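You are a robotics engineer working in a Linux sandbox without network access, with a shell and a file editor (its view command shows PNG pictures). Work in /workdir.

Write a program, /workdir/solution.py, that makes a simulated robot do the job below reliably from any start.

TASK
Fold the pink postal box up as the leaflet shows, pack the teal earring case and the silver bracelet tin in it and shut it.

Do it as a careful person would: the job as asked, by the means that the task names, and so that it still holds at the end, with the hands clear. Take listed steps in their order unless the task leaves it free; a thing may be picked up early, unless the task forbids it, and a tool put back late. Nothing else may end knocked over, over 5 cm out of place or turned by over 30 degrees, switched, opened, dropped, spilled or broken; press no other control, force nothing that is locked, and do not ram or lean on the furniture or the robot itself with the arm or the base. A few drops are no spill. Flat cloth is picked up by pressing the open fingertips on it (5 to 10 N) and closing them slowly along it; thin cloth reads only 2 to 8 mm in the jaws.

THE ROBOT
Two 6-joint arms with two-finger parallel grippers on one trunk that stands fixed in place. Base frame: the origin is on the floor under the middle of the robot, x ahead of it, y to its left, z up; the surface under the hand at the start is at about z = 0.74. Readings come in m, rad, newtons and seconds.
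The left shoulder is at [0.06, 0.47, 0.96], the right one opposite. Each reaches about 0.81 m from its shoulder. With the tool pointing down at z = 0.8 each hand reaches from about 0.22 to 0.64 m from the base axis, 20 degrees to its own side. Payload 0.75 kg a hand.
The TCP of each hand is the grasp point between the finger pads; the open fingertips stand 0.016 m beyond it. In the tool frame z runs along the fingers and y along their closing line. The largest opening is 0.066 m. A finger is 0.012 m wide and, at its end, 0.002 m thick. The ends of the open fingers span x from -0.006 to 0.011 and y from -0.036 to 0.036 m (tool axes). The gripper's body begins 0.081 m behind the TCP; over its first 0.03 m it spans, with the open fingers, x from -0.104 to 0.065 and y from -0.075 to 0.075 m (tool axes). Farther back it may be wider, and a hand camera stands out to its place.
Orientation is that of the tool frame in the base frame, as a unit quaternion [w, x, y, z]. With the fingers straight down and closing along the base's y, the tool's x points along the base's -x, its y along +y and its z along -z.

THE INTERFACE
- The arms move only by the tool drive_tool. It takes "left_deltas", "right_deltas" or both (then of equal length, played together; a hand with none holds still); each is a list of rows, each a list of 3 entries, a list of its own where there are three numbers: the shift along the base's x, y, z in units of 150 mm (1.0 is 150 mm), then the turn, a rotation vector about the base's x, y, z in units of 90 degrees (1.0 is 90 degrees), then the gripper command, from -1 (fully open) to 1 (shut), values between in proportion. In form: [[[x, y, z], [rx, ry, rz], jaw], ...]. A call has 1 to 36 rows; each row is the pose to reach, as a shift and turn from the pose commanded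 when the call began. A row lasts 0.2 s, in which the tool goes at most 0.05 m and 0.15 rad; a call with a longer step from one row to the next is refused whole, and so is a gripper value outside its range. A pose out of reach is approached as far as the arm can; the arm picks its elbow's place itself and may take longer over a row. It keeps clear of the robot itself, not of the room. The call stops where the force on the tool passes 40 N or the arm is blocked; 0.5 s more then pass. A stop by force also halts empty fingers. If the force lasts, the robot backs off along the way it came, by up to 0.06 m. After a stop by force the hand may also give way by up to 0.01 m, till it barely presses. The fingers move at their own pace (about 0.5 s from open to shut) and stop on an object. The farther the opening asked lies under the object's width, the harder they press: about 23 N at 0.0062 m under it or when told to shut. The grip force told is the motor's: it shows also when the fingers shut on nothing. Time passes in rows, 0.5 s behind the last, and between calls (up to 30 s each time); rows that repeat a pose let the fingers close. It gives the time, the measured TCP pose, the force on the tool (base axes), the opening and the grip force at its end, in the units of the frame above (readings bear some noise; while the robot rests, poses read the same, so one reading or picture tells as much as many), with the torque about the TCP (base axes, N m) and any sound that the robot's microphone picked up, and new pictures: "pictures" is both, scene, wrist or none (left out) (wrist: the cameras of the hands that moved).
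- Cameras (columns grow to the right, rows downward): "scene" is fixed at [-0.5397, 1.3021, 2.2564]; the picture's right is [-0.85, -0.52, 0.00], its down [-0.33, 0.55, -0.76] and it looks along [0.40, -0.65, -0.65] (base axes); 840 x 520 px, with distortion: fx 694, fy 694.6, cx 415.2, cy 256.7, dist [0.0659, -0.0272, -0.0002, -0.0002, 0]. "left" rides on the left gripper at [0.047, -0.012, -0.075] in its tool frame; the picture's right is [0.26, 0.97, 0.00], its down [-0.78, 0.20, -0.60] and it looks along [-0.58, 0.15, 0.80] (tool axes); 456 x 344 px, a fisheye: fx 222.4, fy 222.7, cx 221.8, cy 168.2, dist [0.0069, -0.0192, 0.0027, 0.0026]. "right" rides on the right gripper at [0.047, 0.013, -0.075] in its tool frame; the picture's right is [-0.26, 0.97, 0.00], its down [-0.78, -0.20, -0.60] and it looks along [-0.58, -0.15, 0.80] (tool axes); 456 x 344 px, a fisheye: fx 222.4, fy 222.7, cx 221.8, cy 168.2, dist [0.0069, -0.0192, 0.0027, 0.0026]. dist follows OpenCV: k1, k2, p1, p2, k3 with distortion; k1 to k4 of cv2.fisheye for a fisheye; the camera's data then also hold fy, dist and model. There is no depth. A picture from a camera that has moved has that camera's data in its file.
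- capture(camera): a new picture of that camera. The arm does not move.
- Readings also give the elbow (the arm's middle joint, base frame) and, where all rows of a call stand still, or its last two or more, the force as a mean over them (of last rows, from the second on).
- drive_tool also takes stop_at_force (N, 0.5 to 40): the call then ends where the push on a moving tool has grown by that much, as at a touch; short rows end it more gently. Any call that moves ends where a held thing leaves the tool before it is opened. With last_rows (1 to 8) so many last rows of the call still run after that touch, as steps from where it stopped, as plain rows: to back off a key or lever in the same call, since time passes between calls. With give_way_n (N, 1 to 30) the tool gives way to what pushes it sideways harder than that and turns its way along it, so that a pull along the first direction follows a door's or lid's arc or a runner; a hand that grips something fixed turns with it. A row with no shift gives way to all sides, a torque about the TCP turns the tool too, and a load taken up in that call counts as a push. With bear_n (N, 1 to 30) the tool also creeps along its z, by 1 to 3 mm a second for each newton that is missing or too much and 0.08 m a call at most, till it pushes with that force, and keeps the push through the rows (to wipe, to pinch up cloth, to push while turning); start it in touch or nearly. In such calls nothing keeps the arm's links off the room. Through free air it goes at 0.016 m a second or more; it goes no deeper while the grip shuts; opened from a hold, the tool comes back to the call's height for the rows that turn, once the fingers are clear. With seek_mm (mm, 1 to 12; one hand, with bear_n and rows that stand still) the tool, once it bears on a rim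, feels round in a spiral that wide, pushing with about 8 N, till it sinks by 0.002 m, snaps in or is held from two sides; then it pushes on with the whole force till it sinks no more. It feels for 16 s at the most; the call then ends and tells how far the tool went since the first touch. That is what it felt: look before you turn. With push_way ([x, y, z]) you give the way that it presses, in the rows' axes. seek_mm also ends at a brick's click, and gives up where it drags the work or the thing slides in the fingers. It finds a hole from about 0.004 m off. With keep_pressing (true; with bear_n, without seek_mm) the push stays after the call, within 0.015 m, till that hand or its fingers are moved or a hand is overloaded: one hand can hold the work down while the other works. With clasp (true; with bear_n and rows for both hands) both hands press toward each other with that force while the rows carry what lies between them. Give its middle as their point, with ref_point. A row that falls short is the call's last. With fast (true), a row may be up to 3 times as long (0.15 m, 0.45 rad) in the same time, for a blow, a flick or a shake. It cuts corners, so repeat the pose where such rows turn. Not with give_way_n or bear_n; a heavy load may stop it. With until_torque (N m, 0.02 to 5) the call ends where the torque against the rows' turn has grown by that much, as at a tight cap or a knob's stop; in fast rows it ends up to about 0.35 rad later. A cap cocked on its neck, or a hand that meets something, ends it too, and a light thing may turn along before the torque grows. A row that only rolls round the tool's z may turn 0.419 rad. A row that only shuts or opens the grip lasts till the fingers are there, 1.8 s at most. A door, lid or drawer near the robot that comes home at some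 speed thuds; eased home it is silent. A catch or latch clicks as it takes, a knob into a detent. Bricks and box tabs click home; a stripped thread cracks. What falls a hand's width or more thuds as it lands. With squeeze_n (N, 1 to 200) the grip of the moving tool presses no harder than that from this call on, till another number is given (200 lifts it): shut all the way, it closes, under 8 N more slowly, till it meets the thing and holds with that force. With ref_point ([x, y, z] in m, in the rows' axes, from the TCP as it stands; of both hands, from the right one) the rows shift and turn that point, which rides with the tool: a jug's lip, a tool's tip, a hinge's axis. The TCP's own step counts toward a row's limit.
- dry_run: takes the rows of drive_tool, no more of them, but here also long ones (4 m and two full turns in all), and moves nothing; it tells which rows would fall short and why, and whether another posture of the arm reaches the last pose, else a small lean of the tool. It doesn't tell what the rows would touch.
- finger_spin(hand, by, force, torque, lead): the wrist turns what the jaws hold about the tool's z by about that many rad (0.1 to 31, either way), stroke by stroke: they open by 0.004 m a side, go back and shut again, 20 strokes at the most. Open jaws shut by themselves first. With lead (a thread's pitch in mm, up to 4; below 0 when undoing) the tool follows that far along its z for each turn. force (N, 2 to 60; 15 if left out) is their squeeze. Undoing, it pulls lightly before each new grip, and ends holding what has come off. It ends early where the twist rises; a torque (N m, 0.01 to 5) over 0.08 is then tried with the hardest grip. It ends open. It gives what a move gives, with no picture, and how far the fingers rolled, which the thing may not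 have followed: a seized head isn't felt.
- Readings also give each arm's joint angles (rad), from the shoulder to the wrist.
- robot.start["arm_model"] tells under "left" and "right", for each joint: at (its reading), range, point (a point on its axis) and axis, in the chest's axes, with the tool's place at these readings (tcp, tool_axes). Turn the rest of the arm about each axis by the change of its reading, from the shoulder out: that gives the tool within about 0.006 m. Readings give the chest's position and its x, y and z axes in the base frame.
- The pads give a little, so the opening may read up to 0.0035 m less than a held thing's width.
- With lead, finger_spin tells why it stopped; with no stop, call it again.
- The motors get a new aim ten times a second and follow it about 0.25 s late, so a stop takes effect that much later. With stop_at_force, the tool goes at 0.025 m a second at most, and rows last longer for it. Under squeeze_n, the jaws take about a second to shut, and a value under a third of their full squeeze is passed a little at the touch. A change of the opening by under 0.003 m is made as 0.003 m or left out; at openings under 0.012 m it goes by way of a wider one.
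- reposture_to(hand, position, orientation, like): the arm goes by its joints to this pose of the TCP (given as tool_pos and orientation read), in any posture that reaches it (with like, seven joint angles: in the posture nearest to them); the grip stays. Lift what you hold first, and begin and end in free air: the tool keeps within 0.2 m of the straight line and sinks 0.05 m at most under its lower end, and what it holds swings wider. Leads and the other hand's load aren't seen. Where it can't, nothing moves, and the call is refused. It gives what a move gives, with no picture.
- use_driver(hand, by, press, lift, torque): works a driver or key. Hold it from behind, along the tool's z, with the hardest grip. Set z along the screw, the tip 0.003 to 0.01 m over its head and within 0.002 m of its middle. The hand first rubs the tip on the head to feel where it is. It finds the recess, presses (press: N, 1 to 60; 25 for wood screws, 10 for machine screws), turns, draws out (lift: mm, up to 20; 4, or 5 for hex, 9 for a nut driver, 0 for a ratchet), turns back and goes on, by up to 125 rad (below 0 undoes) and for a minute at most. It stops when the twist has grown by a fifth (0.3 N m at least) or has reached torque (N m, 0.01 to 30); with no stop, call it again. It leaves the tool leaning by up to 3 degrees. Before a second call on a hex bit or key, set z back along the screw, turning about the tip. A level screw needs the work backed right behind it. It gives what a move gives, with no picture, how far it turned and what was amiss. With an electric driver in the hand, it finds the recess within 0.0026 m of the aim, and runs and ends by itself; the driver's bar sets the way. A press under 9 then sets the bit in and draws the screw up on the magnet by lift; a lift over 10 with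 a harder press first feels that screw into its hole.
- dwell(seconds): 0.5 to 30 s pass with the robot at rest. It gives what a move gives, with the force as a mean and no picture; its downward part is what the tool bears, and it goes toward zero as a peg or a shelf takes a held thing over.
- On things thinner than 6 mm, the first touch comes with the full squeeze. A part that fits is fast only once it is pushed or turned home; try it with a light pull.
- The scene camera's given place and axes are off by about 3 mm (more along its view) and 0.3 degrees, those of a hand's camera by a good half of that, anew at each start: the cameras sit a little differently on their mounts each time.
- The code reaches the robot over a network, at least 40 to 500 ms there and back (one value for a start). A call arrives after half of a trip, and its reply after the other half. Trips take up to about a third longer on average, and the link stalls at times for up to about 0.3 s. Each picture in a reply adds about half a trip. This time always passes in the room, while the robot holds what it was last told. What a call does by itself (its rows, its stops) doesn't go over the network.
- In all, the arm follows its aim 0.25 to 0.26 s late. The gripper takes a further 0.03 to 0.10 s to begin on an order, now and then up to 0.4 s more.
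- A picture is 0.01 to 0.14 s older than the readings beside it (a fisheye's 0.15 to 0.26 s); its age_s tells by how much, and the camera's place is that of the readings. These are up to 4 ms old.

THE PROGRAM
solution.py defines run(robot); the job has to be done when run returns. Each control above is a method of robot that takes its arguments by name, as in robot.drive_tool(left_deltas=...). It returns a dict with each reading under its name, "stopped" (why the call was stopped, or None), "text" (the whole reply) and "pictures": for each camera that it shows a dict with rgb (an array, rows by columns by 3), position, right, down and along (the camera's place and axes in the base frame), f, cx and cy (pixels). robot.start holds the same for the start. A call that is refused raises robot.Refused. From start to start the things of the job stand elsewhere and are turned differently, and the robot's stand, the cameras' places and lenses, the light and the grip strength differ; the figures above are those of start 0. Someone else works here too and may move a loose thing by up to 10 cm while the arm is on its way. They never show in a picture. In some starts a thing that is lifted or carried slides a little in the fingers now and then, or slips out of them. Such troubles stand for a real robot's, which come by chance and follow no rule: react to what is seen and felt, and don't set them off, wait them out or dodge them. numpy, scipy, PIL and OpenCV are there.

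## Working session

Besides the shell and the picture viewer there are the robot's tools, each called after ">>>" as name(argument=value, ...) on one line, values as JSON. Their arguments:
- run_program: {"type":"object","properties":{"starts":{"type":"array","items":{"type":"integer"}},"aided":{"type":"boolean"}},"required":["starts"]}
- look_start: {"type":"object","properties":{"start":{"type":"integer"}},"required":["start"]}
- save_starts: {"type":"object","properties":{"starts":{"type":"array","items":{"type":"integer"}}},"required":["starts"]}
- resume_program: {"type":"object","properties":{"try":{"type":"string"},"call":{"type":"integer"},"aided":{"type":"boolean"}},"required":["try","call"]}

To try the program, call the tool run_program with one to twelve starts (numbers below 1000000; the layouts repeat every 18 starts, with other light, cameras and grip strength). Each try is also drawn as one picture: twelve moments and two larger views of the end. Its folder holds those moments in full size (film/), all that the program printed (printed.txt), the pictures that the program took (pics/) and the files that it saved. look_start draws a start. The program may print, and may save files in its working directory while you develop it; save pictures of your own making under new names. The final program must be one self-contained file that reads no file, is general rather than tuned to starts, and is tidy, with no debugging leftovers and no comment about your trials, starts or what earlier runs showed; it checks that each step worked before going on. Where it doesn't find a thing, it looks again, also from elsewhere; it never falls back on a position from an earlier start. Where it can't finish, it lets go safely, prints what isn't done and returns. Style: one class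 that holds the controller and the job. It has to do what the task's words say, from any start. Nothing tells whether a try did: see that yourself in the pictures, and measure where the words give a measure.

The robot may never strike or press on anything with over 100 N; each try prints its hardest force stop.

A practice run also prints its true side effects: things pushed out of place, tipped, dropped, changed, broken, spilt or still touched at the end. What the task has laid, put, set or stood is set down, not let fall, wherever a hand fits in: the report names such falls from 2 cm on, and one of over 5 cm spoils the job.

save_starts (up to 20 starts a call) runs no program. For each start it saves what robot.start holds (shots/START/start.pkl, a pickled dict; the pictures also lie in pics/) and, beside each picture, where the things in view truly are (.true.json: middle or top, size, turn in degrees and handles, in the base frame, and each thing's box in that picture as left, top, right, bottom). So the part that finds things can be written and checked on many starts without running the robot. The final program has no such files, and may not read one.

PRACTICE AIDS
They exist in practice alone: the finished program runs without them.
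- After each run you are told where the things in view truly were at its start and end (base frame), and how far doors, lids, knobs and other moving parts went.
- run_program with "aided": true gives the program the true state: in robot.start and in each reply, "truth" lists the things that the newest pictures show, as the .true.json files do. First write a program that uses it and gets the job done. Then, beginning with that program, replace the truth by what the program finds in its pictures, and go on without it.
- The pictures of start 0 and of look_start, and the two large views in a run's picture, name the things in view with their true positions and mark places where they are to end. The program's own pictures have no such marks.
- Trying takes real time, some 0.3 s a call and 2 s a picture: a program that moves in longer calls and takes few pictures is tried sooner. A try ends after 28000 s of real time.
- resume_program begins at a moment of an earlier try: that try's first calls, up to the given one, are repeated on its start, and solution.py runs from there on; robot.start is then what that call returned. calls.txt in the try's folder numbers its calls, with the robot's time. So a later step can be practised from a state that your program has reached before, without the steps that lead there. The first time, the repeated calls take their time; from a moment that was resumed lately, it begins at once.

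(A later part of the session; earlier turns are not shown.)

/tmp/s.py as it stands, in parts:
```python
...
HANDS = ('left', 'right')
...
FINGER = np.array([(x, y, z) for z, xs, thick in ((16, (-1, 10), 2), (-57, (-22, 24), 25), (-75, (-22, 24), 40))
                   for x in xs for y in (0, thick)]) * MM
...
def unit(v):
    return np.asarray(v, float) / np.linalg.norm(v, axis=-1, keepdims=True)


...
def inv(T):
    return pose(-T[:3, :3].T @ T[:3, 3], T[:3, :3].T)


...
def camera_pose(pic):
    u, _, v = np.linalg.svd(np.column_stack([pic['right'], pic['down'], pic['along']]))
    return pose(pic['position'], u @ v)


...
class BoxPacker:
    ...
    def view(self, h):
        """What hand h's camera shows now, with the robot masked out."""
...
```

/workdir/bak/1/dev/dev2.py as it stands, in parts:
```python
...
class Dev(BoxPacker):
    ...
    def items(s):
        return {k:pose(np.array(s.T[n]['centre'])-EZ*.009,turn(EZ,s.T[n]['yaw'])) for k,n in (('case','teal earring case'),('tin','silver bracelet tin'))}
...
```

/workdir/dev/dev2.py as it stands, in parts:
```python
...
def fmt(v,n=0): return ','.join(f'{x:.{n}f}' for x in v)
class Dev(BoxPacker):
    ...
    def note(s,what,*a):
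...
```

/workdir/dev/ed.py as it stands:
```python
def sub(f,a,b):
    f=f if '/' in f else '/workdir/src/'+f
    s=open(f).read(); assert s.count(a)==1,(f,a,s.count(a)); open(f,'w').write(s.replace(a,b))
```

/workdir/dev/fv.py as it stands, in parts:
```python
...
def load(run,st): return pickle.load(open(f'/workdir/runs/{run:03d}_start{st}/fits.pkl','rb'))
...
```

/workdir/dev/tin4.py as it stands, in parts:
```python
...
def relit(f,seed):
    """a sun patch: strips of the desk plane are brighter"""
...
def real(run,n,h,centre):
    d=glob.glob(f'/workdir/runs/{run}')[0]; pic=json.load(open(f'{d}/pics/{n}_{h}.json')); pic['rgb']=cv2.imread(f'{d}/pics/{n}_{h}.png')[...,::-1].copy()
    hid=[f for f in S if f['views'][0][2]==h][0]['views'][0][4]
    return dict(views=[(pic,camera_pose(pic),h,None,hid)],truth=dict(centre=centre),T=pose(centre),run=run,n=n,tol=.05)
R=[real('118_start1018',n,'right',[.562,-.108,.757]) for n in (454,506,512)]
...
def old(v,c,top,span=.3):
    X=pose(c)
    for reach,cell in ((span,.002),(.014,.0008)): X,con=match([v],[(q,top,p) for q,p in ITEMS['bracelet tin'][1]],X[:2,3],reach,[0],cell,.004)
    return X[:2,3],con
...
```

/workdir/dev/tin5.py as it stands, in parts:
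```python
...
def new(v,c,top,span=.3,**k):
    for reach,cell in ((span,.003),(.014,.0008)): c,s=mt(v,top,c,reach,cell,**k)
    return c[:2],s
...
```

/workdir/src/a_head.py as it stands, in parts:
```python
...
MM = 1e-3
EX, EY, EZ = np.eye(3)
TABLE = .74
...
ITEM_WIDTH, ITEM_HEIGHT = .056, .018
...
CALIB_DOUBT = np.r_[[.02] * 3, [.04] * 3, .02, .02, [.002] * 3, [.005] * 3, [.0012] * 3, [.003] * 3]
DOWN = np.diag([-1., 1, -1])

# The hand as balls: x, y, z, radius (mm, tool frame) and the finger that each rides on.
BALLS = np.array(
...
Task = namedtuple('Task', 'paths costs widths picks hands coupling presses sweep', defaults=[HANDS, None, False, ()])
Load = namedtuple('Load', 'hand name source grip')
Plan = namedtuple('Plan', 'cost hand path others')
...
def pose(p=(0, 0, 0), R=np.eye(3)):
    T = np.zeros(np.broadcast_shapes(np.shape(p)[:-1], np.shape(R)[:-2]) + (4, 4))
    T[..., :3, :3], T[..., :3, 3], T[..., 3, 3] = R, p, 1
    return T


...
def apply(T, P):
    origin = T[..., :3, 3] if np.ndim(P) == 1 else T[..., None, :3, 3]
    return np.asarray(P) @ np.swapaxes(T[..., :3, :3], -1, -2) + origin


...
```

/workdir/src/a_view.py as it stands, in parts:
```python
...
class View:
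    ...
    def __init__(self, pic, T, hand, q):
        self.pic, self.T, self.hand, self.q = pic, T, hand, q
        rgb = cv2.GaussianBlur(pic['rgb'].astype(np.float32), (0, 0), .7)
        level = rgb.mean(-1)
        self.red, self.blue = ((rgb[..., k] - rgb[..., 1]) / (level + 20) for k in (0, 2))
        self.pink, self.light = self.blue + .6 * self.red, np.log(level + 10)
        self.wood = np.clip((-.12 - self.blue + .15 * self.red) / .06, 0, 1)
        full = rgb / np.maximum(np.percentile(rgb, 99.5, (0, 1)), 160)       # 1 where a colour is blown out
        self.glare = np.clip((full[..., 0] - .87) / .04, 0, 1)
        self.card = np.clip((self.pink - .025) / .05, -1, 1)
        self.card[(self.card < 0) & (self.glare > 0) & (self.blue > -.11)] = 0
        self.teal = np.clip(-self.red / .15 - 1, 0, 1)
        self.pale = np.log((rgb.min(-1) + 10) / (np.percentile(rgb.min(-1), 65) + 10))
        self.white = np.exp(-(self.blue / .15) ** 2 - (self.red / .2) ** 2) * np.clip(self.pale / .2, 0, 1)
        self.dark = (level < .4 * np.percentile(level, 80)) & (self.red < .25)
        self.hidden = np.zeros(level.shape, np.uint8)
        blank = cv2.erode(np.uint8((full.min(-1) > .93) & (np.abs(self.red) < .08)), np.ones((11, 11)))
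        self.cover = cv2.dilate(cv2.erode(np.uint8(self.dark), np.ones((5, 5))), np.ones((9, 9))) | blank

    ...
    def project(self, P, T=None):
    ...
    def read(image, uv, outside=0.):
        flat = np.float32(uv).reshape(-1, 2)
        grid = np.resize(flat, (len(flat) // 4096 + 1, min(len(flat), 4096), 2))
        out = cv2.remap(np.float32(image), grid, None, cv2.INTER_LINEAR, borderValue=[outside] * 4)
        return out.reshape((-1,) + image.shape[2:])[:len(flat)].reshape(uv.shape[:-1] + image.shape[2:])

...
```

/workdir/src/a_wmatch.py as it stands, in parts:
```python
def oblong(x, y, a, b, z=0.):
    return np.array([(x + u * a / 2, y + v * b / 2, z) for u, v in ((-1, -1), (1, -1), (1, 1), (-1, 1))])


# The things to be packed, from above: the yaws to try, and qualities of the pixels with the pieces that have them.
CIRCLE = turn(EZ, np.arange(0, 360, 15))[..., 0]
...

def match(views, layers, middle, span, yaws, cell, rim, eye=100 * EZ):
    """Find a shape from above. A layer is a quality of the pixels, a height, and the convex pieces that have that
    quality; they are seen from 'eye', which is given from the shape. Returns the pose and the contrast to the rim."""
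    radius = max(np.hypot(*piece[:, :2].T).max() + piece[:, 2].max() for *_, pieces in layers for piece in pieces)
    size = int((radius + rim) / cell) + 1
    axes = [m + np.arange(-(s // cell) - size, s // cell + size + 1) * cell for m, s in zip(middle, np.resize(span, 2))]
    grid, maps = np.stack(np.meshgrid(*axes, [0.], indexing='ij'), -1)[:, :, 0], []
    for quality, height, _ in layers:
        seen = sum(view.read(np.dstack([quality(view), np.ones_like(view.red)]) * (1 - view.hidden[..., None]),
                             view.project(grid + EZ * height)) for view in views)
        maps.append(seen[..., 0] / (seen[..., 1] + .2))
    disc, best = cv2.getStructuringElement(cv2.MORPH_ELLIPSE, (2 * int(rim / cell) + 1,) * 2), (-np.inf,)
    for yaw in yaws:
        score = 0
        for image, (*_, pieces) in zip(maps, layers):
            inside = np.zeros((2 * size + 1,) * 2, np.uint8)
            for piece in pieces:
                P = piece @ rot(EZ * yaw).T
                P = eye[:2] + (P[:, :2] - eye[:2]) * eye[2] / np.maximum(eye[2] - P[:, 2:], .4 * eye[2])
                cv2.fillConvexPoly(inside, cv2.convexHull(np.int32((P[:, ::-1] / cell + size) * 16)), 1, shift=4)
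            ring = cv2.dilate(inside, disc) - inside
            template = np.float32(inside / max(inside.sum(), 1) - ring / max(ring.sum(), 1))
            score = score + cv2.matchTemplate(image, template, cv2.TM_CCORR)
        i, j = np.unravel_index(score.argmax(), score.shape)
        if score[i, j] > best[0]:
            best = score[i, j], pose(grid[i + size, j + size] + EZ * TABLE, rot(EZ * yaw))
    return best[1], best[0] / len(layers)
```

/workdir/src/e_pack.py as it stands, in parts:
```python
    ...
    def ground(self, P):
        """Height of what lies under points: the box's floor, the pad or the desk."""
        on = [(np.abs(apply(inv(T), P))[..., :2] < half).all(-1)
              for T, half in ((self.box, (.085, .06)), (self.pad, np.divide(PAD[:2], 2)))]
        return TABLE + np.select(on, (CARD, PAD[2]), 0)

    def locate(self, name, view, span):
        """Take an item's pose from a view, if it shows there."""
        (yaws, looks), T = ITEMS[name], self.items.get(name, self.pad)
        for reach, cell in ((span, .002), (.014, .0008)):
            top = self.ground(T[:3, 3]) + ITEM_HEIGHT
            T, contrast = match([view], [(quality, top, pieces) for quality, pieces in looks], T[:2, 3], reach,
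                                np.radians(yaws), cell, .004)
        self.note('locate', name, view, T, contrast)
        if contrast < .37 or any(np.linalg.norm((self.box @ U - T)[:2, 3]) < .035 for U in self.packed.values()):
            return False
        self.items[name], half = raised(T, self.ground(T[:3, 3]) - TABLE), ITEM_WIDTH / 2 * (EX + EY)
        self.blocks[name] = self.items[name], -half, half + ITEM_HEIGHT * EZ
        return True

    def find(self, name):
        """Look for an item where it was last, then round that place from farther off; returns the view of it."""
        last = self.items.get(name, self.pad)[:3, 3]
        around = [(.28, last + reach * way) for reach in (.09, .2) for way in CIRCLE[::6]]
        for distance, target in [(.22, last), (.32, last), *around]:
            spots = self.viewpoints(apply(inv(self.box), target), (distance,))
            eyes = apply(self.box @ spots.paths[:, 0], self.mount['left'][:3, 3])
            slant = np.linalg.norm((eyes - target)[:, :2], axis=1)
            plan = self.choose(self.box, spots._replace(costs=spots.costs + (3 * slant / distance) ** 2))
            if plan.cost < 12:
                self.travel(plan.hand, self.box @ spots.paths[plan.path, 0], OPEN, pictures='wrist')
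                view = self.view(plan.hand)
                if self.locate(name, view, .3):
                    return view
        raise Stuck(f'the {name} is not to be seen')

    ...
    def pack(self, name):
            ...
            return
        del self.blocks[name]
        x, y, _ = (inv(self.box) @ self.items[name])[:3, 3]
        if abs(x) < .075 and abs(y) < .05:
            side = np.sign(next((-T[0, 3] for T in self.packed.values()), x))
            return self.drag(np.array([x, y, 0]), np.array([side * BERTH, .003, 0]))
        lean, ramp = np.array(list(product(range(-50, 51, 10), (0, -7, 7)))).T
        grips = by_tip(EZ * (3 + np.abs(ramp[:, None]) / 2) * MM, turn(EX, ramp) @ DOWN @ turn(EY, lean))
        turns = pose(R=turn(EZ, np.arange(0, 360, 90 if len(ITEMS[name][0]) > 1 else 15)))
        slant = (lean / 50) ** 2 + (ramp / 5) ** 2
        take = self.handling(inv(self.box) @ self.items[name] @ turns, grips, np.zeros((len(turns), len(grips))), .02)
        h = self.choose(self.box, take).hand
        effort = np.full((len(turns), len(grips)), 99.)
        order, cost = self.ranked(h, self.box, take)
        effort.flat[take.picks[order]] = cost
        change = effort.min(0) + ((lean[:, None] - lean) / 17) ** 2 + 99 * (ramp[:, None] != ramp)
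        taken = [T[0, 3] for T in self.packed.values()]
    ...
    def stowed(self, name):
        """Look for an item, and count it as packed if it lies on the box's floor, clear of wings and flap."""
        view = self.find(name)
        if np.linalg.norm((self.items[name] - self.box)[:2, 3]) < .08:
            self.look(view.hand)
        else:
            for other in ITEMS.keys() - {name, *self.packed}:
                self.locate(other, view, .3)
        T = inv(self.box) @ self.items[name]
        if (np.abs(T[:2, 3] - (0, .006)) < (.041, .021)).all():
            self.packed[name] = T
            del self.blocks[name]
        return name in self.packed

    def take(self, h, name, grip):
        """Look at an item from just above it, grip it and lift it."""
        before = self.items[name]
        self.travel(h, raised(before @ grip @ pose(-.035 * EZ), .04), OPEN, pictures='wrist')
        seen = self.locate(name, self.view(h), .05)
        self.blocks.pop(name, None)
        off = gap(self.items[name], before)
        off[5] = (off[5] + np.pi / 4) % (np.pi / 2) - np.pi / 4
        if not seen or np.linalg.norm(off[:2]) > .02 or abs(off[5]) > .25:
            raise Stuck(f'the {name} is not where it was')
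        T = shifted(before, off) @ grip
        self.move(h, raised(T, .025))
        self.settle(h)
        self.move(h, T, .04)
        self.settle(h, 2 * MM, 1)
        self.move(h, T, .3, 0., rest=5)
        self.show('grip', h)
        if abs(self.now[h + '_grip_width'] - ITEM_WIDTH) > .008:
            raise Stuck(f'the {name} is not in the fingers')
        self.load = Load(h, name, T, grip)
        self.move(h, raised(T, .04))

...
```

```bash
cd /workdir/dev && cat > /tmp/t.py <<'EOF'
import sys; sys.path.insert(0,'/workdir/dev')
from tin5 import *
mount=pickle.load(open('/workdir/runs/117_start206/log.pkl','rb'))[1]['right']
for n in (454,478,479,502):
    pic=json.load(open(f'/workdir/runs/118_start1018/pics/{n}_right.json')); T=camera_pose(pic)@inv(mount)
    d=T[:3,:3]@unit([-.35,0,1]); print(n,(T[:3,3]+d*(.744-T[2,3])/d[2]).round(3))
v=relit(R[0],None)
for top in (.766,.758):
  for hid in (v.hidden,v.hidden*0):
    v.hidden=hid
    print(old(v,np.array([.605,-.12,0]),top), old(v,np.array([.40,-.35,0]),top,.08), new(v,np.array([.40,-.35,0]),top,.08,red=2), new(v,np.array([.605,-.12,0]),top,red=2))
EOF
python3 /tmp/t.py
```

```text
454 [ 0.607 -0.117  0.744]
478 [ 0.615 -0.426  0.744]
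479 [ 0.613 -0.431  0.744]
502 [ 0.614 -0.427  0.744]
(array([ 0.563, -0.112]), np.float32(0.39921033)) (array([ 0.378, -0.274]), np.float32(0.053271964)) (array([ 0.32 , -0.283]), np.float32(0.3302224)) (array([ 0.563, -0.111]), np.float32(0.8796123))
(array([ 0.563, -0.112]), np.float32(0.39921033)) (array([ 0.488, -0.436]), np.float32(0.46508032)) (array([ 0.457, -0.412]), np.float32(0.442628)) (array([ 0.563, -0.111]), np.float32(0.8796123))
(array([ 0.564, -0.112]), np.float32(0.38476485)) (array([ 0.442, -0.416]), np.float32(0.20646428)) (array([ 0.453, -0.421]), np.float32(0.4251933)) (array([ 0.564, -0.109]), np.float32(0.90997))
(array([ 0.564, -0.112]), np.float32(0.38476485)) (array([ 0.442, -0.416]), np.float32(0.20646428)) (array([ 0.453, -0.421]), np.float32(0.4251933)) (array([ 0.564, -0.109]), np.float32(0.90997))
```

```bash
cd /workdir && cat > /tmp/x.py <<'EOF'
from ed import sub
s=open('/workdir/src/a_wmatch.py').read()
a=s.index('# The things to be packed'); b=s.index('def match(')
s=s[:a]+s[b:].rstrip('\n')+'''


def match_case(view, middle, top, span, cell):
    """The earring case is teal beside the cross of its ribbon."""
    layer = lambda view: view.teal, top, [oblong(x, y, .023, .023) for x, y in product((-.0155, .0155), repeat=2)]
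    return match([view], [layer], middle, span, np.radians(np.arange(0, 90, 2)), cell, .004)


def match_tin(view, middle, top, span, cell):
    """The tin's lid is paler than what lies beside it, all round, and has a red ring on it."""
    steps = np.arange(-span, span, cell)
    grid = np.array(list(product(middle[0] + steps, middle[1] + steps, [top])))

    def drop(quality, *radii):
        image = np.dstack([quality, 1 - view.hidden])
        a, b = (view.read(image, view.project(grid[:, None] + CIRCLE * radius * MM)) for radius in radii)
        seen = a[..., 1] * b[..., 1]
        return (np.tanh(a[..., 0] - b[..., 0]) * seen).mean(1) / (.6 * seen.mean(1) + .4)

    pale, red = view.pale / .15, np.maximum(view.red, 0) / .1
    score = (drop(pale, 24.5, 31.5) + drop(pale, 26.5, 29.5)) / 2 + (drop(red, 19, 24.5) + drop(red, 19, 13.5)) / 4
    return pose([*grid[score.argmax(), :2], TABLE]), score.max()


# The things to be packed: how each is found, the least score of that, and the degrees between its grips.
ITEMS = {'earring case': Item(match_case, .37, 90), 'bracelet tin': Item(match_tin, .68, 15)}


'''
open('/workdir/src/a_wmatch.py','w').write(s)
sub('a_head.py',"DOWN = np.diag([-1., 1, -1])\n","DOWN = np.diag([-1., 1, -1])\nCIRCLE = Rotation.from_rotvec(np.outer(np.radians(np.arange(0, 360, 15)), EZ)).apply(EX)\n")
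sub('a_head.py',"Load = namedtuple(","Item = namedtuple('Item', 'match least turn')\nLoad = namedtuple(")
sub('a_view.py',"        self.white = np.exp(-(self.blue / .15) ** 2 - (self.red / .2) ** 2) * np.clip(self.pale / .2, 0, 1)\n","")
sub('e_pack.py','''    def locate(self, name, view, span):
        """Take an item's pose from a view, if it shows there."""
        (yaws, looks), T = ITEMS[name], self.items.get(name, self.pad)
        for reach, cell in ((span, .002), (.014, .0008)):
            top = self.ground(T[:3, 3]) + ITEM_HEIGHT
            T, contrast = match([view], [(quality, top, pieces) for quality, pieces in looks], T[:2, 3], reach,
                                np.radians(yaws), cell, .004)
        self.note('locate', name, view, T, contrast)
        if contrast < .37 or any(np.linalg.norm((self.box @ U - T)[:2, 3]) < .035 for U in self.packed.values()):
            return False
''','''    def locate(self, name, view, near, span):
        """Take an item's pose from a view, if it shows there."""
        item, T = ITEMS[name], pose(near)
        for reach, cell in ((span, .0025), (.014, .0008)):
            T, score = item.match(view, T[:2, 3], self.ground(T[:3, 3]) + ITEM_HEIGHT, reach, cell)
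        self.note('locate', name, view, T, score)
        if score < item.least or any(np.linalg.norm((self.box @ U - T)[:2, 3]) < .035 for U in self.packed.values()):
            return False
''')
sub('e_pack.py','''        """Look for an item where it was last, then round that place from farther off; returns the view of it."""
''','''        """Look for an item where it was last, on the pad, and round about from farther off; returns the view of it."""
''')
sub('e_pack.py',"[(.22, last), (.32, last), *around]","[(.22, last), (.32, last), (.26, self.pad[:3, 3]), *around]")
sub('e_pack.py',"self.locate(name, view, .3):","self.locate(name, view, target, .25):")
sub('e_pack.py',"self.locate(other, view, .3)","self.locate(other, view, self.items[name][:3, 3], .2)")
sub('e_pack.py',"self.locate(name, self.view(h), .05)","self.locate(name, self.view(h), before[:3, 3], .05)")
sub('e_pack.py',"np.arange(0, 360, 90 if len(ITEMS[name][0]) > 1 else 15)","np.arange(0, 360, ITEMS[name].turn)")
EOF
PYTHONPATH=dev python3 /tmp/x.py; grep -n "white\|CIRCLE =" src/*; cat src/a_wmatch.py | head -12; cd dev; cat > tin6.py <<'EOF'
from tin4 import *
name=list(ITEMS)[int(sys.argv[1])]
A=[f for f in pickle.load(open('/tmp/loc.pkl','rb')) if f['name']==name]
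def new(v,c,top,span=.25):
    for reach,cell in ((span,.0025),(.014,.0008)): T,s=ITEMS[name].match(v,c[:2],top,reach,cell); c=T[:3,3]
    return c[:2],s
if 'tin' in name:
    for f in R:
        v=relit(f,None); c=np.array(f['truth']['centre']); top=c[2]+.009; print(f['n'],new(v,c+[.045,-.012,0],top))
    print('corner',new(relit(R[0],None),np.array([.615,-.426,0]),.758,.06))
out={}
for i,f in enumerate(A[::3 if 'tin' in name else 4]):
    for seed in (None,i):
        v=relit(f,seed); c=np.array(f['truth']['centre']); top=c[2]+.009
        p,s=new(v,c,top); out.setdefault(seed is None,[]).append((np.abs(p-c[:2]).max()<.016,s,np.linalg.norm(p-f['T'][:2,3])*1e3,f['contrast']))
for k,a in out.items():
    a=np.array(a,float); ok=a[:,0]>0; o=np.argsort(a[ok,1])[:10]
    print(k,len(a),'ok',ok.sum(),a[ok,1][o].round(2),'old',a[ok,3][o].round(2),'\n  false',np.sort(a[~ok,1]).round(2),'vs old mm',np.percentile(a[ok,2],[50,90,98]).round(1))
EOF
(python3 tin6.py 0 > /tmp/o0 2>&1 &  python3 tin6.py 1 > /tmp/o1 2>&1; wait; cat /tmp/o0 /tmp/o1)
```

```text
src/a_head.py:42:CIRCLE = Rotation.from_rotvec(np.outer(np.radians(np.arange(0, 360, 15)), EZ)).apply(EX)
def oblong(x, y, a, b, z=0.):
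    return np.array([(x + u * a / 2, y + v * b / 2, z) for u, v in ((-1, -1), (1, -1), (1, 1), (-1, 1))])


def match(views, layers, middle, span, yaws, cell, rim, eye=100 * EZ):
    """Find a shape from above. A layer is a quality of the pixels, a height, and the convex pieces that have that
    quality; they are seen from 'eye', which is given from the shape. Returns the pose and the contrast to the rim."""
    radius = max(np.hypot(*piece[:, :2].T).max() + piece[:, 2].max() for *_, pieces in layers for piece in pieces)
    size = int((radius + rim) / cell) + 1
    axes = [m + np.arange(-(s // cell) - size, s // cell + size + 1) * cell for m, s in zip(middle, np.resize(span, 2))]
    grid, maps = np.stack(np.meshgrid(*axes, [0.], indexing='ij'), -1)[:, :, 0], []
    for quality, height, _ in layers:
True 69 ok 69 [0.53 0.58 0.59 0.59 0.59 0.63 0.63 0.63 0.63 0.63] old [0.53 0.58 0.59 0.59 0.59 0.63 0.63 0.63 0.63 0.63] 
  false [] vs old mm [0.4 0.7 0.8]
False 69 ok 67 [0.22 0.29 0.37 0.4  0.41 0.46 0.54 0.56 0.57 0.58] old [0.73 0.68 0.69 0.67 0.69 0.53 0.75 0.64 0.68 0.71] 
  false [0.   0.02] vs old mm [0.4 0.9 2.7]
454 (array([ 0.563, -0.11 ]), np.float32(0.87952256))
506 (array([ 0.564, -0.121]), np.float32(0.7812409))
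512 (array([ 0.566, -0.118]), np.float32(0.80641234))
corner (array([ 0.63, -0.44]), np.float32(0.6140689))
True 129 ok 122 [0.57 0.68 0.72 0.75 0.82 1.   1.   1.04 1.05 1.05] old [0.21 0.37 0.53 0.23 0.38 0.61 0.34 0.6  0.57 0.69] 
  false [0.35 0.41 0.43 0.45 0.46 0.47 0.47] vs old mm [0.5 1.  1.7]
False 129 ok 120 [0.47 0.57 0.62 0.64 0.66 0.71 0.73 0.75 0.76 0.82] old [0.37 0.21 0.73 0.61 0.52 0.53 0.69 0.23 0.6  0.53] 
  false [0.36 0.39 0.42 0.45 0.45 0.47 0.5  0.62 0.72] vs old mm [1.  1.7 3.6]
```

```bash
cd /workdir/dev && cat > /tmp/t.py <<'EOF'
import sys; sys.path.insert(0,'/workdir/dev')
from tin4 import *
A=[f for f in pickle.load(open('/tmp/loc.pkl','rb')) if 'case' in f['name']]
a=[]
for f in A+[real('118_start1018',454,'right',[.648,-.132,.757])]:
    v=relit(f,None); T=f['T']
    P=apply(T,np.array([(x,y,0) for x in(-.0155,.0155) for y in(-.0155,.0155)])); P[:,2]=f['truth']['centre'][2]+.009
    uv=v.project(P); r=np.median(v.read(v.red,uv)); rgb=np.median(v.read(v.pic['rgb'],uv),0)
    m=np.ones_like(v.hidden); c=v.project(P.mean(0)); cv2.circle(m,(int(c[0]),int(c[1])),int(3.2*np.abs(uv-c).max()+6),0,-1)
    a.append((r,*rgb,np.percentile(v.red[(m>0)&(v.hidden==0)],.3)))
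a=np.array(a); print(a[np.argsort(-a[:,0])[:12]].round(2)); print(a[-1]); print(np.sort(a[:,4])[:15])
EOF
python3 /tmp/t.py
```

```text
[[  0.05  89.69 101.16  95.44   0.  ]
 [ -0.28  51.92 105.98  96.06  -0.03]
 [ -0.39  62.04 104.62  94.45  -0.  ]
 [ -0.39  63.32 104.98  89.26   0.2 ]
 [ -0.41  69.37 120.84 111.87   0.03]
 [ -0.42  88.61 152.89 138.82  -0.01]
 [ -0.42  88.65 153.22 139.28  -0.01]
 [ -0.44 150.03 254.18 254.2   -0.  ]
 [ -0.44  70.65 123.43 108.88  -0.  ]
 [ -0.45  60.17 108.09  90.25   0.06]
 [ -0.45  89.29 157.14 145.5   -0.08]
 [ -0.45  81.28 147.56 147.06  -0.02]]
[ -0.436 150.031 254.184 254.195  -0.003]
[-0.078 -0.076 -0.045 -0.042 -0.041 -0.04  -0.036 -0.036 -0.035 -0.035 -0.033 -0.032 -0.028 -0.028 -0.027]
```

```bash
cd /workdir && cat > dev/tp.py <<'EOF'
from dev2 import *
import re
for f in sorted(sum([glob.glob(f'/workdir/runs/{int(r):03d}_start*') for r in sys.argv[1:]],[])):
    L,_=pickle.load(open(f+'/log.pkl','rb')); D=open(f+'/detail.txt').read()
    m=re.findall(r'press #(\d+) (\w+) (\d)',D); 
    if not m: continue
    n=int(m[-1][0]); E={e[3]['n']:e for e in L[1:]}
    e=E[n-2] if n-2 in E else None
    if e is None: continue
    B=e[3]['tpose']; hs=sorted(HANDS,key=lambda h:e[2][h+'_grip_width']); g=hs[0]; T=inv(B)@e[3]['tool'][g]
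    P=apply(T,np.r_[FINGER,FINGER*(1,-1,1)])[[0,1,2,3,12,13,14,15]]; i=P[:,2].argmin()
    print(f[14:],len(m),'top after',round(E[min(n+8,max(E))][3]['tang']['top']),'end',round(L[-1][3]['tang']['top']),'z',fmt(T[:3,2],1),'x',fmt(T[:3,0],1),'low',fmt(P[i]*1e3,1),'yspan',fmt([P[:,1].min()*1e3,P[:,1].max()*1e3],1),'F',fmt(B[:3,:3].T@e[2][g+'_contact_force']))
EOF
cd dev; python3 tp.py 112 113
```

```text
112_start198 1 top after 88 end 86 z -0.4,-0.4,-0.8 x -0.7,0.8,0.0 low 72.5,-61.6,60.8 yspan -63.8,-53.3 F -1,-3,14
112_start200 1 top after 89 end 88 z -0.1,-0.1,-1.0 x -0.6,0.8,0.0 low 67.3,-54.4,61.9 yspan -56.9,-46.0 F -2,-6,12
112_start202 1 top after 93 end 88 z 0.1,-0.3,-0.9 x -0.8,0.5,-0.2 low 69.9,-51.9,57.9 yspan -60.7,-51.9 F 2,2,13
112_start204 1 top after 89 end 86 z 0.4,0.0,-0.9 x 0.0,-1.0,-0.0 low -69.9,-62.0,58.8 yspan -62.0,-51.0 F 3,-2,12
112_start208 1 top after 85 end 83 z -0.7,-0.3,-0.6 x -0.4,0.9,-0.0 low 66.2,-50.6,59.6 yspan -61.8,-50.6 F -2,1,17
112_start209 1 top after 90 end 86 z 0.2,0.3,-0.9 x -0.9,0.5,-0.0 low -73.3,-58.9,61.8 yspan -64.4,-55.6 F -3,4,15
112_start210 1 top after 84 end 84 z -0.7,-0.3,-0.6 x 0.4,-0.9,0.0 low 61.0,-52.4,60.3 yspan -63.5,-52.4 F 0,-2,16
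112_start211 1 top after 87 end 86 z -0.3,-0.2,-0.9 x 0.6,-0.8,0.0 low 40.2,-55.6,61.1 yspan -66.4,-55.6 F -3,-4,14
112_start212 1 top after 89 end 84 z -0.3,-0.2,-0.9 x -0.0,-1.0,0.2 low 70.2,-53.5,59.2 yspan -64.2,-53.1 F -5,-2,26
112_start213 1 top after 90 end 89 z -0.3,-0.5,-0.8 x 0.9,-0.5,0.0 low 47.4,-59.0,59.3 yspan -67.3,-59.0 F -5,-6,13
112_start214 1 top after 94 end 87 z 0.2,-0.0,-1.0 x 0.7,-0.7,0.1 low -66.2,-49.7,60.2 yspan -57.7,-47.0 F 2,-1,13
112_start215 1 top after 90 end 86 z -0.4,-0.3,-0.8 x 0.6,-0.8,-0.0 low 68.5,-59.3,60.3 yspan -61.4,-50.8 F 0,-1,15
113_start199 1 top after 86 end 84 z -0.3,-0.2,-0.9 x 0.7,-0.8,-0.0 low 70.7,-65.6,61.6 yspan -68.1,-57.3 F -1,1,14
113_start201 1 top after 90 end 88 z -0.3,-0.5,-0.8 x 0.9,-0.5,-0.0 low 78.2,-61.0,60.1 yspan -63.9,-55.4 F -1,-1,14
113_start203 1 top after 90 end 88 z -0.3,-0.1,-0.9 x 0.4,-0.9,0.0 low 77.0,-54.0,60.1 yspan -65.7,-54.0 F -1,1,15
113_start205 1 top after 93 end 91 z 0.2,0.1,-1.0 x -0.9,0.5,-0.1 low -66.5,-53.7,63.0 yspan -58.7,-50.1 F -7,5,8
113_start206 1 top after 75 end 46 z -0.6,-0.5,-0.6 x -0.6,0.8,-0.0 low 61.1,-60.0,60.3 yspan -69.9,-60.0 F 0,-3,21
113_start207 1 top after 83 end 79 z 0.2,-0.3,-0.9 x -0.3,-0.9,0.3 low -64.3,-49.4,59.1 yspan -60.5,-49.4 F 5,-4,22
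113_start220 1 top after 93 end 93 z 0.4,0.0,-0.9 x -0.0,-1.0,-0.0 low -71.0,-57.7,57.9 yspan -57.7,-46.7 F 6,-2,10
113_start226 1 top after 88 end 84 z 0.4,-0.0,-0.9 x -0.0,-1.0,-0.0 low -51.8,-59.6,65.7 yspan -59.8,-48.6 F -2,3,8
113_start227 1 top after 90 end 85 z 0.3,0.1,-0.9 x 0.3,-0.9,-0.0 low -71.3,-64.5,61.0 yspan -64.5,-52.8 F -2,1,13
113_start229 1 top after 86 end 85 z -0.3,-0.2,-0.9 x 0.6,-0.8,-0.0 low 45.9,-63.2,59.3 yspan -65.5,-54.7 F -3,-4,13
113_start231 3 top after 92 end 88 z -0.3,-0.2,-0.9 x 0.7,-0.7,-0.0 low 53.0,-62.0,58.8 yspan -64.5,-53.9 F 2,6,11
113_start233 1 top after 82 end 78 z 0.1,-0.1,-1.0 x 0.4,-0.9,0.1 low -70.0,-49.7,59.4 yspan -59.7,-48.0 F 3,-0,20
```

```bash
cd /workdir && cat /tmp/pf.py | head -20; grep -n "press #" runs/113_start233/detail.txt runs/113_start207/detail.txt runs/112_start214/detail.txt
```

```text
import sys; sys.path.insert(0,'/workdir/dev')
from dev2 import *
OFF=0; run,start,h=int(sys.argv[1]),sys.argv[2],sys.argv[3]; h={'l':'left','r':'right'}[h]
log,_=pickle.load(open(f'/workdir/runs/{run:03d}_start{start}/log.pkl','rb'))
for rng in sys.argv[4:]:
    a,b=map(int,rng.split('-'))
    for name,_,r,e in log[1:]:
        if a<=e['n']<=b and name!='capture' and 'left_tool_pos' in r:
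            B=e['box']; T=inv(B)@e['tool'][h]; U=inv(B)@e['tool'][OTHER[h]]; t=e['tang']
            print(e['n'],'tip',fmt(apply(T,TIP_MIDDLE)*1e3,1),'z',fmt(T[:3,2],1),'x',fmt(T[:3,0],1),'F',fmt(B[:3,:3].T@r[h+'_contact_force']),'| o',fmt(apply(U,TIP_MIDDLE)*1e3),'w',round(r[OTHER[h]+'_grip_width']*1e3,1),'Fo',fmt(B[:3,:3].T@r[OTHER[h]+'_contact_force']),'|',*[round(t[k]) for k in ('front','top','inner')])
runs/113_start233/detail.txt:113:press #284 True 2
runs/113_start207/detail.txt:119:press #296 True 2
runs/112_start214/detail.txt:127:press #267 True 2
```

```bash
cd /workdir && for a in "113 233 270-290" "113 207 282-300" "112 214 254-270"; do set -- $a; python3 /tmp/pf.py $1 $2 l $3 | awk '{print}' > /tmp/l.txt; w=$(tail -8 /tmp/l.txt | head -1 | sed 's/.* w \([0-9.]*\) .*/\1/'); if awk "BEGIN{exit !($w>3)}"; then cat /tmp/l.txt; else python3 /tmp/pf.py $1 $2 r $3; fi | cut -c1-150; echo; done
```

```text
270 tip -63.3,-56.3,71.3 z 0.2,-0.1,-1.0 x 0.4,-0.9,0.1 F 2,-2,-1 | o 21,-57,18 w 8.6 Fo 1,2,0 | 90 60 120
271 tip -65.3,-55.1,62.2 z 0.2,-0.1,-1.0 x 0.4,-0.9,0.1 F 1,-2,7 | o 21,-57,18 w 8.6 Fo 1,3,-0 | 90 60 119
272 tip -65.3,-55.1,62.1 z 0.2,-0.1,-1.0 x 0.4,-0.9,0.1 F -1,1,9 | o 21,-57,18 w 8.6 Fo 0,2,-0 | 90 60 119
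273 tip -65.3,-54.7,62.1 z 0.2,-0.1,-1.0 x 0.4,-0.9,0.1 F 6,-3,13 | o 21,-57,18 w 8.6 Fo 1,3,-1 | 90 60 119
274 tip -65.2,-53.7,62.1 z 0.2,-0.1,-1.0 x 0.4,-0.9,0.1 F 5,-1,13 | o 22,-51,21 w 15.6 Fo -2,-2,3 | 90 61 110
275 tip -65.5,-53.4,61.8 z 0.2,-0.1,-1.0 x 0.4,-0.9,0.1 F 5,-4,13 | o 22,-53,21 w 8.8 Fo -1,-7,-0 | 90 64 115
276 tip -65.6,-53.3,61.9 z 0.2,-0.1,-1.0 x 0.4,-0.9,0.1 F -2,2,17 | o 22,-53,21 w 8.8 Fo -2,-6,-0 | 90 65 115
277 tip -65.6,-52.9,61.7 z 0.1,-0.1,-1.0 x 0.4,-0.9,0.1 F -1,2,17 | o 23,-51,19 w 14.8 Fo -0,-4,0 | 90 69 106
278 tip -65.9,-53.4,61.6 z 0.1,-0.1,-1.0 x 0.4,-0.9,0.1 F 0,0,17 | o 22,-55,16 w 8.6 Fo -3,-3,0 | 90 70 110
279 tip -66.0,-53.7,61.4 z 0.1,-0.1,-1.0 x 0.4,-0.9,0.1 F 0,0,20 | o 22,-56,16 w 8.6 Fo -3,-6,-1 | 90 71 110
280 tip -66.1,-52.1,60.1 z 0.1,-0.1,-1.0 x 0.4,-0.9,0.1 F 2,-0,19 | o 22,-51,19 w 15.1 Fo 2,7,1 | 90 82 98
281 tip -67.2,-52.1,60.0 z 0.1,-0.0,-1.0 x 0.4,-0.9,0.1 F 2,0,21 | o 22,-55,19 w 8.6 Fo -4,-12,1 | 90 83 98
282 tip -67.0,-51.6,59.8 z 0.1,-0.0,-1.0 x 0.4,-0.9,0.1 F 3,-0,20 | o 23,-51,18 w 15.1 Fo 2,10,-2 | 90 83 98
283 tip -67.0,-51.7,59.8 z 0.1,-0.0,-1.0 x 0.4,-0.9,0.1 F -2,3,17 | o 23,-51,18 w 14.8 Fo 2,7,-1 | 90 83 97
284 tip -67.2,-51.7,59.8 z 0.1,-0.0,-1.0 x 0.4,-0.9,0.1 F -1,2,19 | o 22,-51,18 w 14.8 Fo -0,2,-1 | 90 83 97
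285 tip -62.2,-56.6,75.0 z 0.2,-0.1,-1.0 x 0.4,-0.9,0.1 F 5,-2,-1 | o 22,-51,18 w 14.8 Fo 0,2,-1 | 90 82 97
286 tip -65.1,-55.0,143.9 z 0.2,-0.1,-1.0 x 0.4,-0.9,0.1 F -5,5,-2 | o 22,-51,18 w 14.8 Fo 1,2,-1 | 90 82 97
287 tip -64.1,-55.5,144.5 z 0.2,-0.1,-1.0 x 0.4,-0.9,0.1 F -4,4,-1 | o 22,-107,131 w 66.0 Fo 0,-1,-5 | 90 82 97
288 tip -63.9,-55.8,145.3 z 0.2,-0.1,-1.0 x 0.4,-0.9,0.1 F -3,2,0 | o 93,-62,96 w 66.0 Fo 2,3,-1 | 90 82 97
289 tip -100.9,1.6,110.8 z 0.3,0.0,-0.9 x -0.9,0.0,-0.3 F -3,2,-2 | o 93,-62,96 w 66.0 Fo 3,4,-2 | 90 82 97

282 tip -66.8,-58.1,68.4 z 0.2,-0.3,-0.9 x -0.3,-0.9,0.3 F 4,-2,-2 | o 24,-57,15 w 8.8 Fo -0,1,-2 | 90 60 120
283 tip -69.1,-56.3,63.7 z 0.2,-0.3,-0.9 x -0.3,-0.9,0.3 F -5,4,4 | o 24,-58,15 w 8.8 Fo -1,2,-3 | 90 60 119
284 tip -69.1,-56.5,63.7 z 0.2,-0.3,-0.9 x -0.3,-0.9,0.3 F -5,2,10 | o 24,-58,15 w 8.8 Fo 1,1,-2 | 90 60 119
285 tip -69.0,-56.1,63.6 z 0.2,-0.3,-0.9 x -0.3,-0.9,0.3 F 1,-0,15 | o 24,-58,15 w 8.8 Fo 1,2,-3 | 90 61 119
286 tip -68.4,-56.0,63.3 z 0.2,-0.3,-0.9 x -0.3,-0.9,0.3 F 1,0,14 | o 25,-54,17 w 15.0 Fo -3,-8,0 | 90 62 111
287 tip -68.4,-55.7,63.0 z 0.2,-0.3,-0.9 x -0.3,-0.9,0.3 F 2,-0,14 | o 25,-55,17 w 8.4 Fo 3,5,0 | 90 65 114
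288 tip -68.4,-55.5,62.9 z 0.2,-0.3,-0.9 x -0.3,-0.9,0.3 F 1,-1,19 | o 25,-56,17 w 8.4 Fo -0,-1,-0 | 90 66 114
289 tip -68.6,-55.1,62.8 z 0.2,-0.3,-0.9 x -0.3,-0.9,0.3 F 2,-2,18 | o 25,-53,18 w 15.0 Fo -2,-5,1 | 90 67 106
290 tip -69.1,-54.4,62.3 z 0.2,-0.3,-0.9 x -0.3,-0.9,0.3 F 1,-2,18 | o 25,-55,18 w 8.8 Fo -1,-1,-0 | 90 73 108
291 tip -69.1,-54.2,62.1 z 0.2,-0.3,-0.9 x -0.3,-0.9,0.3 F 1,-2,23 | o 25,-56,18 w 8.8 Fo -1,-1,0 | 90 74 106
292 tip -69.2,-53.9,61.3 z 0.2,-0.3,-0.9 x -0.3,-0.9,0.3 F 1,-3,22 | o 26,-53,17 w 15.0 Fo 0,1,-1 | 90 80 99
293 tip -69.6,-53.8,61.1 z 0.2,-0.3,-0.9 x -0.3,-0.9,0.3 F 1,-2,23 | o 25,-55,17 w 8.4 Fo -2,-3,0 | 90 82 99
294 tip -69.6,-53.7,60.9 z 0.2,-0.3,-0.9 x -0.3,-0.9,0.3 F 5,-4,22 | o 25,-53,18 w 14.7 Fo 1,-0,0 | 90 83 98
295 tip -69.6,-53.7,60.8 z 0.2,-0.3,-0.9 x -0.3,-0.9,0.3 F 2,-0,21 | o 25,-53,18 w 14.7 Fo 1,1,-0 | 90 84 96
296 tip -69.8,-53.3,60.9 z 0.2,-0.3,-0.9 x -0.3,-0.9,0.3 F 1,-1,20 | o 25,-53,18 w 14.7 Fo 0,-1,0 | 90 84 96
297 tip -67.7,-58.9,73.7 z 0.2,-0.3,-0.9 x -0.3,-0.9,0.3 F 0,-1,-0 | o 25,-53,18 w 14.3 Fo -1,-1,-0 | 90 83 96
298 tip -66.4,-60.3,142.9 z 0.2,-0.3,-0.9 x -0.3,-0.9,0.3 F 3,-3,-1 | o 25,-53,18 w 14.3 Fo 0,-0,-0 | 90 83 96
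299 tip -66.5,-60.0,143.1 z 0.2,-0.3,-0.9 x -0.3,-0.9,0.3 F 2,-3,-2 | o 24,-109,132 w 65.8 Fo 0,-1,-5 | 90 83 96
300 tip -281.1,393.0,325.0 z 0.0,0.0,-1.0 x -0.9,-0.5,-0.0 F -1,-1,-0 | o 25,-108,133 w 65.8 Fo -0,0,-4 | 90 83 96

254 tip -1.2,35.4,6.6 z 0.1,-0.5,-0.8 x 0.1,-0.8,0.5 F 1,-0,21 | o 26,-46,45 w 26.7 Fo -1,-11,12 | 88 98 30
255 tip -1.2,35.3,6.7 z 0.1,-0.5,-0.8 x 0.1,-0.8,0.5 F 1,0,21 | o 25,-46,18 w 29.4 Fo -2,-11,3 | 89 97 62
256 tip -1.3,35.2,6.7 z 0.1,-0.5,-0.8 x 0.1,-0.8,0.5 F 1,-0,21 | o 25,-53,22 w 8.6 Fo -1,-7,-4 | 90 71 109
257 tip -1.2,35.3,6.7 z 0.1,-0.5,-0.8 x 0.1,-0.8,0.5 F -0,0,21 | o 25,-53,22 w 8.7 Fo -0,1,1 | 90 71 109
258 tip -2.6,30.6,86.3 z 0.1,-0.5,-0.8 x 0.2,-0.8,0.6 F -1,-1,-4 | o 25,-53,22 w 8.7 Fo 1,0,1 | 90 72 108
259 tip -64.9,-56.0,124.8 z 0.2,-0.0,-1.0 x 0.7,-0.7,0.1 F -9,3,-1 | o 25,-53,22 w 8.7 Fo 1,1,0 | 90 72 108
260 tip -63.9,-55.5,69.7 z 0.2,-0.0,-1.0 x 0.7,-0.7,0.1 F 0,1,0 | o 25,-59,22 w 8.6 Fo 1,-0,0 | 90 72 108
261 tip -61.5,-56.1,70.6 z 0.2,-0.0,-1.0 x 0.7,-0.7,0.1 F -0,-0,-1 | o 25,-59,22 w 8.6 Fo 0,1,2 | 90 72 108
262 tip -63.9,-55.6,62.5 z 0.2,0.0,-1.0 x 0.7,-0.7,0.1 F 1,0,7 | o 25,-59,22 w 8.7 Fo 1,1,1 | 90 73 108
263 tip -63.4,-55.5,61.9 z 0.2,0.0,-1.0 x 0.7,-0.7,0.1 F -2,1,9 | o 25,-59,22 w 8.7 Fo 0,2,2 | 90 78 102
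264 tip -63.5,-55.1,61.7 z 0.2,-0.0,-1.0 x 0.7,-0.7,0.1 F 4,-2,14 | o 25,-59,22 w 8.7 Fo 0,1,-0 | 90 80 100
265 tip -63.8,-53.6,61.5 z 0.2,0.0,-1.0 x 0.7,-0.7,0.1 F 2,-1,13 | o 24,-53,19 w 14.9 Fo -0,-9,-2 | 90 81 98
266 tip -64.3,-53.2,60.0 z 0.2,0.0,-1.0 x 0.7,-0.7,0.1 F 5,-1,16 | o 24,-53,19 w 14.8 Fo -1,-8,0 | 90 94 85
267 tip -64.8,-52.5,60.1 z 0.2,-0.0,-1.0 x 0.7,-0.7,0.1 F 3,-0,18 | o 24,-51,20 w 14.8 Fo -1,-2,-0 | 90 94 85
268 tip -60.7,-54.5,75.6 z 0.2,0.0,-1.0 x 0.7,-0.7,0.1 F 5,-2,0 | o 24,-51,20 w 14.8 Fo 0,-2,-0 | 90 94 85
269 tip -60.3,-55.5,143.3 z 0.2,-0.0,-1.0 x 0.7,-0.7,0.1 F 4,-3,0 | o 24,-51,20 w 14.8 Fo -0,-1,-1 | 90 94 85
270 tip -60.7,-55.3,143.4 z 0.2,-0.0,-1.0 x 0.7,-0.7,0.1 F 2,0,-0 | o 24,-107,131 w 64.7 Fo -0,-1,-4 | 90 94 85
```

```bash
cd /workdir && grep -n "== lock" runs/113_start233/detail.txt runs/113_start207/detail.txt runs/112_start210/detail.txt; grep -n "note('press'" -B6 -A8 src/d_fold.py; cat > /tmp/t.py <<'EOF'
import sys; sys.path.insert(0,'/workdir/dev')
from dev2 import *
import re
for f in ('113_start233','113_start207','112_start212','113_start227','112_start214'):
    L,_=pickle.load(open(f'/workdir/runs/{f}/log.pkl','rb')); D=open(f'/workdir/runs/{f}/detail.txt').read()
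    n=int(re.findall(r'press #(\d+)',D)[-1]); marks={int(b):a for a,b in re.findall(r'^(?:== )?(.*?) #(\d+)(?: t=| left| right)',D,flags=re.M)}
    last=None; out=[]
    for e in L[1:]:
        k=e[3]['n']
        if k<n: continue
        if k in marks: out.append('|'+marks[k].split()[0][:5]+marks[k].split()[-1][:4])
        t=e[3]['tang']['top']
        if last is None or abs(t-last)>.9: out.append(f'{t:.0f}'); last=t
    print(f,*out)
EOF
python3 /tmp/t.py
```

```text
runs/113_start233/detail.txt:101:== locking the inner wall #228 t=728 real=490
runs/113_start207/detail.txt:107:== locking the inner wall #238 t=829 real=538
runs/112_start210/detail.txt:94:== locking the inner wall #223 t=680 real=392
289-                    self.run_stroke(h, [stroke.at(-3.4, 14, 0, width)], .1, 4)
290-                    self.show('sweep', h)
291-            if bears and self.clicks > 1:
292-                self.run_stroke(h, [stroke.at(-3.4, 14, 0, 15)], .1, 4)
293-                self.move(g, T, .02, push=-24 * EZ)
294-                self.call('dwell', seconds=20)      # the creases set with the tabs fully home
295:            self.note('press', bears, self.clicks)
296-            self.follow(g, [(raised(T, up), 0., np.zeros(3)) for up in (.002, .012)], .05)
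297-            if self.clicks > 1:
298-                break
299-            shift += 2.5 * MM if bears else -2 * MM
300-        self.move(g, raised(T, .08))
301-
302-    def bear_down(self, h, T, forces):
303-        """Press harder and harder till the tabs are home; False if the finger slips off."""
113_start233 83 82 |slideslid 81 |slideslid 79 |raisiflap |slideslid 78 |packicase |packpack |packitin |packpack |shutshut 79 |shutshut
113_start207 84 |raisiwing 83 |slideslid 81 |slideslid 79 |raisiwall |packicase |packpack |packitin |packpack |shutshut
112_start212 90 89 |slideslid 88 |slideslid 87 |raisiflap |raisiwall |packicase |packpack |packitin |slideslid |offoff |offoff |packitin |slideslid 85 |packpack |shutshut
113_start227 90 |slideslid 89 |slideslid 88 |slideslid 87 |slideslid 86 |packicase |packpack |packitin |slideslid |packpack |shutshut 85
112_start214 94 |slideslid 93 |slideslid 91 |slideslid 90 |slideslid |slideslid 89 |slideslid 88 |packicase |packpack |packitin |packpack |shutshut
```

```bash
cd /workdir && cat > /tmp/t.py <<'EOF'
import sys; sys.path.insert(0,'/workdir/dev')
from dev2 import *
import re
for f in ('113_start233','113_start207','113_start227','112_start214'):
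    L,_=pickle.load(open(f'/workdir/runs/{f}/log.pkl','rb')); D=open(f'/workdir/runs/{f}/detail.txt').read()
    n=int(re.findall(r'press #(\d+)',D)[-1]); E={e[3]['n']:e for e in L[1:]}
    for k,h in re.findall(r'^slide #(\d+) (\w+)',D,flags=re.M):
        k=int(k)
        if k>n: print(f,k,*[f"{E[j][3]['tang']['top']:.1f}/{E[j][2].get(h+'_grip_width',0)*1e3:.0f}/{(E[j][3]['tool'][h][2,3]-.74)*1e3:.0f}" for j in range(k+1,k+11) if j in E])
EOF
python3 /tmp/t.py
```

```text
113_start233 291 82.3/66/111 82.3/40/105 82.3/40/44 82.3/40/44 82.2/9/44 82.2/9/47 80.6/41/116 80.6/66/119 80.6/66/119 80.6/0/119
113_start233 326 80.5/66/163 80.5/40/102 80.5/40/44 80.5/40/41 80.5/40/45 80.2/9/45 80.2/9/50 78.8/41/116 78.8/66/155 78.8/66/155
113_start233 384 78.7/66/154 78.7/40/102 78.7/40/102 78.7/40/46 78.7/40/45 78.7/40/43 78.8/9/43 78.8/9/46 77.7/41/114 77.7/66/207
113_start207 324 83.3/66/160 83.3/40/103 83.3/40/41 83.3/40/42 83.3/40/42 83.2/8/42 82.8/8/44 81.3/40/115 81.3/66/140 81.3/66/139
113_start207 360 81.2/66/173 81.2/40/111 81.2/40/103 81.2/40/43 81.1/8/43 80.8/8/48 79.4/40/115 79.4/66/213 79.4/66/213 79.4/0/213
113_start227 264 89.8/66/137 89.8/40/103 89.8/40/48 89.8/40/45 89.8/40/43 89.9/8/42 89.9/8/46 88.9/40/111 88.9/66/113 88.9/66/114
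113_start227 309 88.8/40/103 88.8/40/43 88.8/40/44 88.9/8/44 88.9/8/46 88.0/40/116 88.0/66/127 88.0/66/127 88.0/0/127 88.0/0/127
113_start227 343 87.9/66/170 87.9/40/104 87.9/40/42 87.9/40/43 87.9/40/43 87.9/8/43 87.8/8/45 86.9/40/114 86.9/66/152 86.9/66/152
113_start227 380 86.9/66/162 86.9/40/100 86.9/40/41 86.9/40/42 87.2/8/42 86.2/8/45 85.5/40/116 85.5/66/127 85.5/66/127 85.5/0/127
113_start227 432 85.4/66/341 85.4/40/105 85.4/40/42 85.8/8/42 85.8/8/45 85.0/40/117 85.0/66/211 85.0/66/211 85.0/0/211 85.0/0/211
112_start214 274 93.9/65/141 93.9/40/108 93.9/40/108 93.9/40/47 93.9/40/46 94.0/8/46 94.0/8/50 92.9/40/114 92.9/66/124 92.9/66/124
112_start214 318 92.8/66/131 92.8/40/106 92.8/40/43 92.8/40/43 92.8/40/43 92.7/8/43 92.3/8/43 91.2/40/116 91.2/66/158 91.2/66/158
112_start214 355 91.1/66/167 91.1/40/103 91.1/40/41 91.1/40/43 91.3/8/43 91.2/8/48 90.0/40/119 90.0/66/137 90.0/66/136 90.0/0/136
112_start214 366 90.0/66/137 90.0/40/106 90.0/40/46 90.3/8/46 90.2/8/48 89.3/40/114 89.3/66/140 89.3/66/140 89.3/0/140 89.3/0/140
112_start214 376 89.3/66/141 89.3/40/108 89.3/40/48 89.3/40/45 89.7/8/45 89.7/8/50 88.6/40/119 88.6/66/175 88.6/66/175 88.6/0/175
112_start214 410 88.6/66/157 88.6/40/108 88.6/40/46 88.7/10/47 88.7/10/52 87.6/40/121 87.6/66/150 87.6/66/151 87.6/66/152 87.6/0/152
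```

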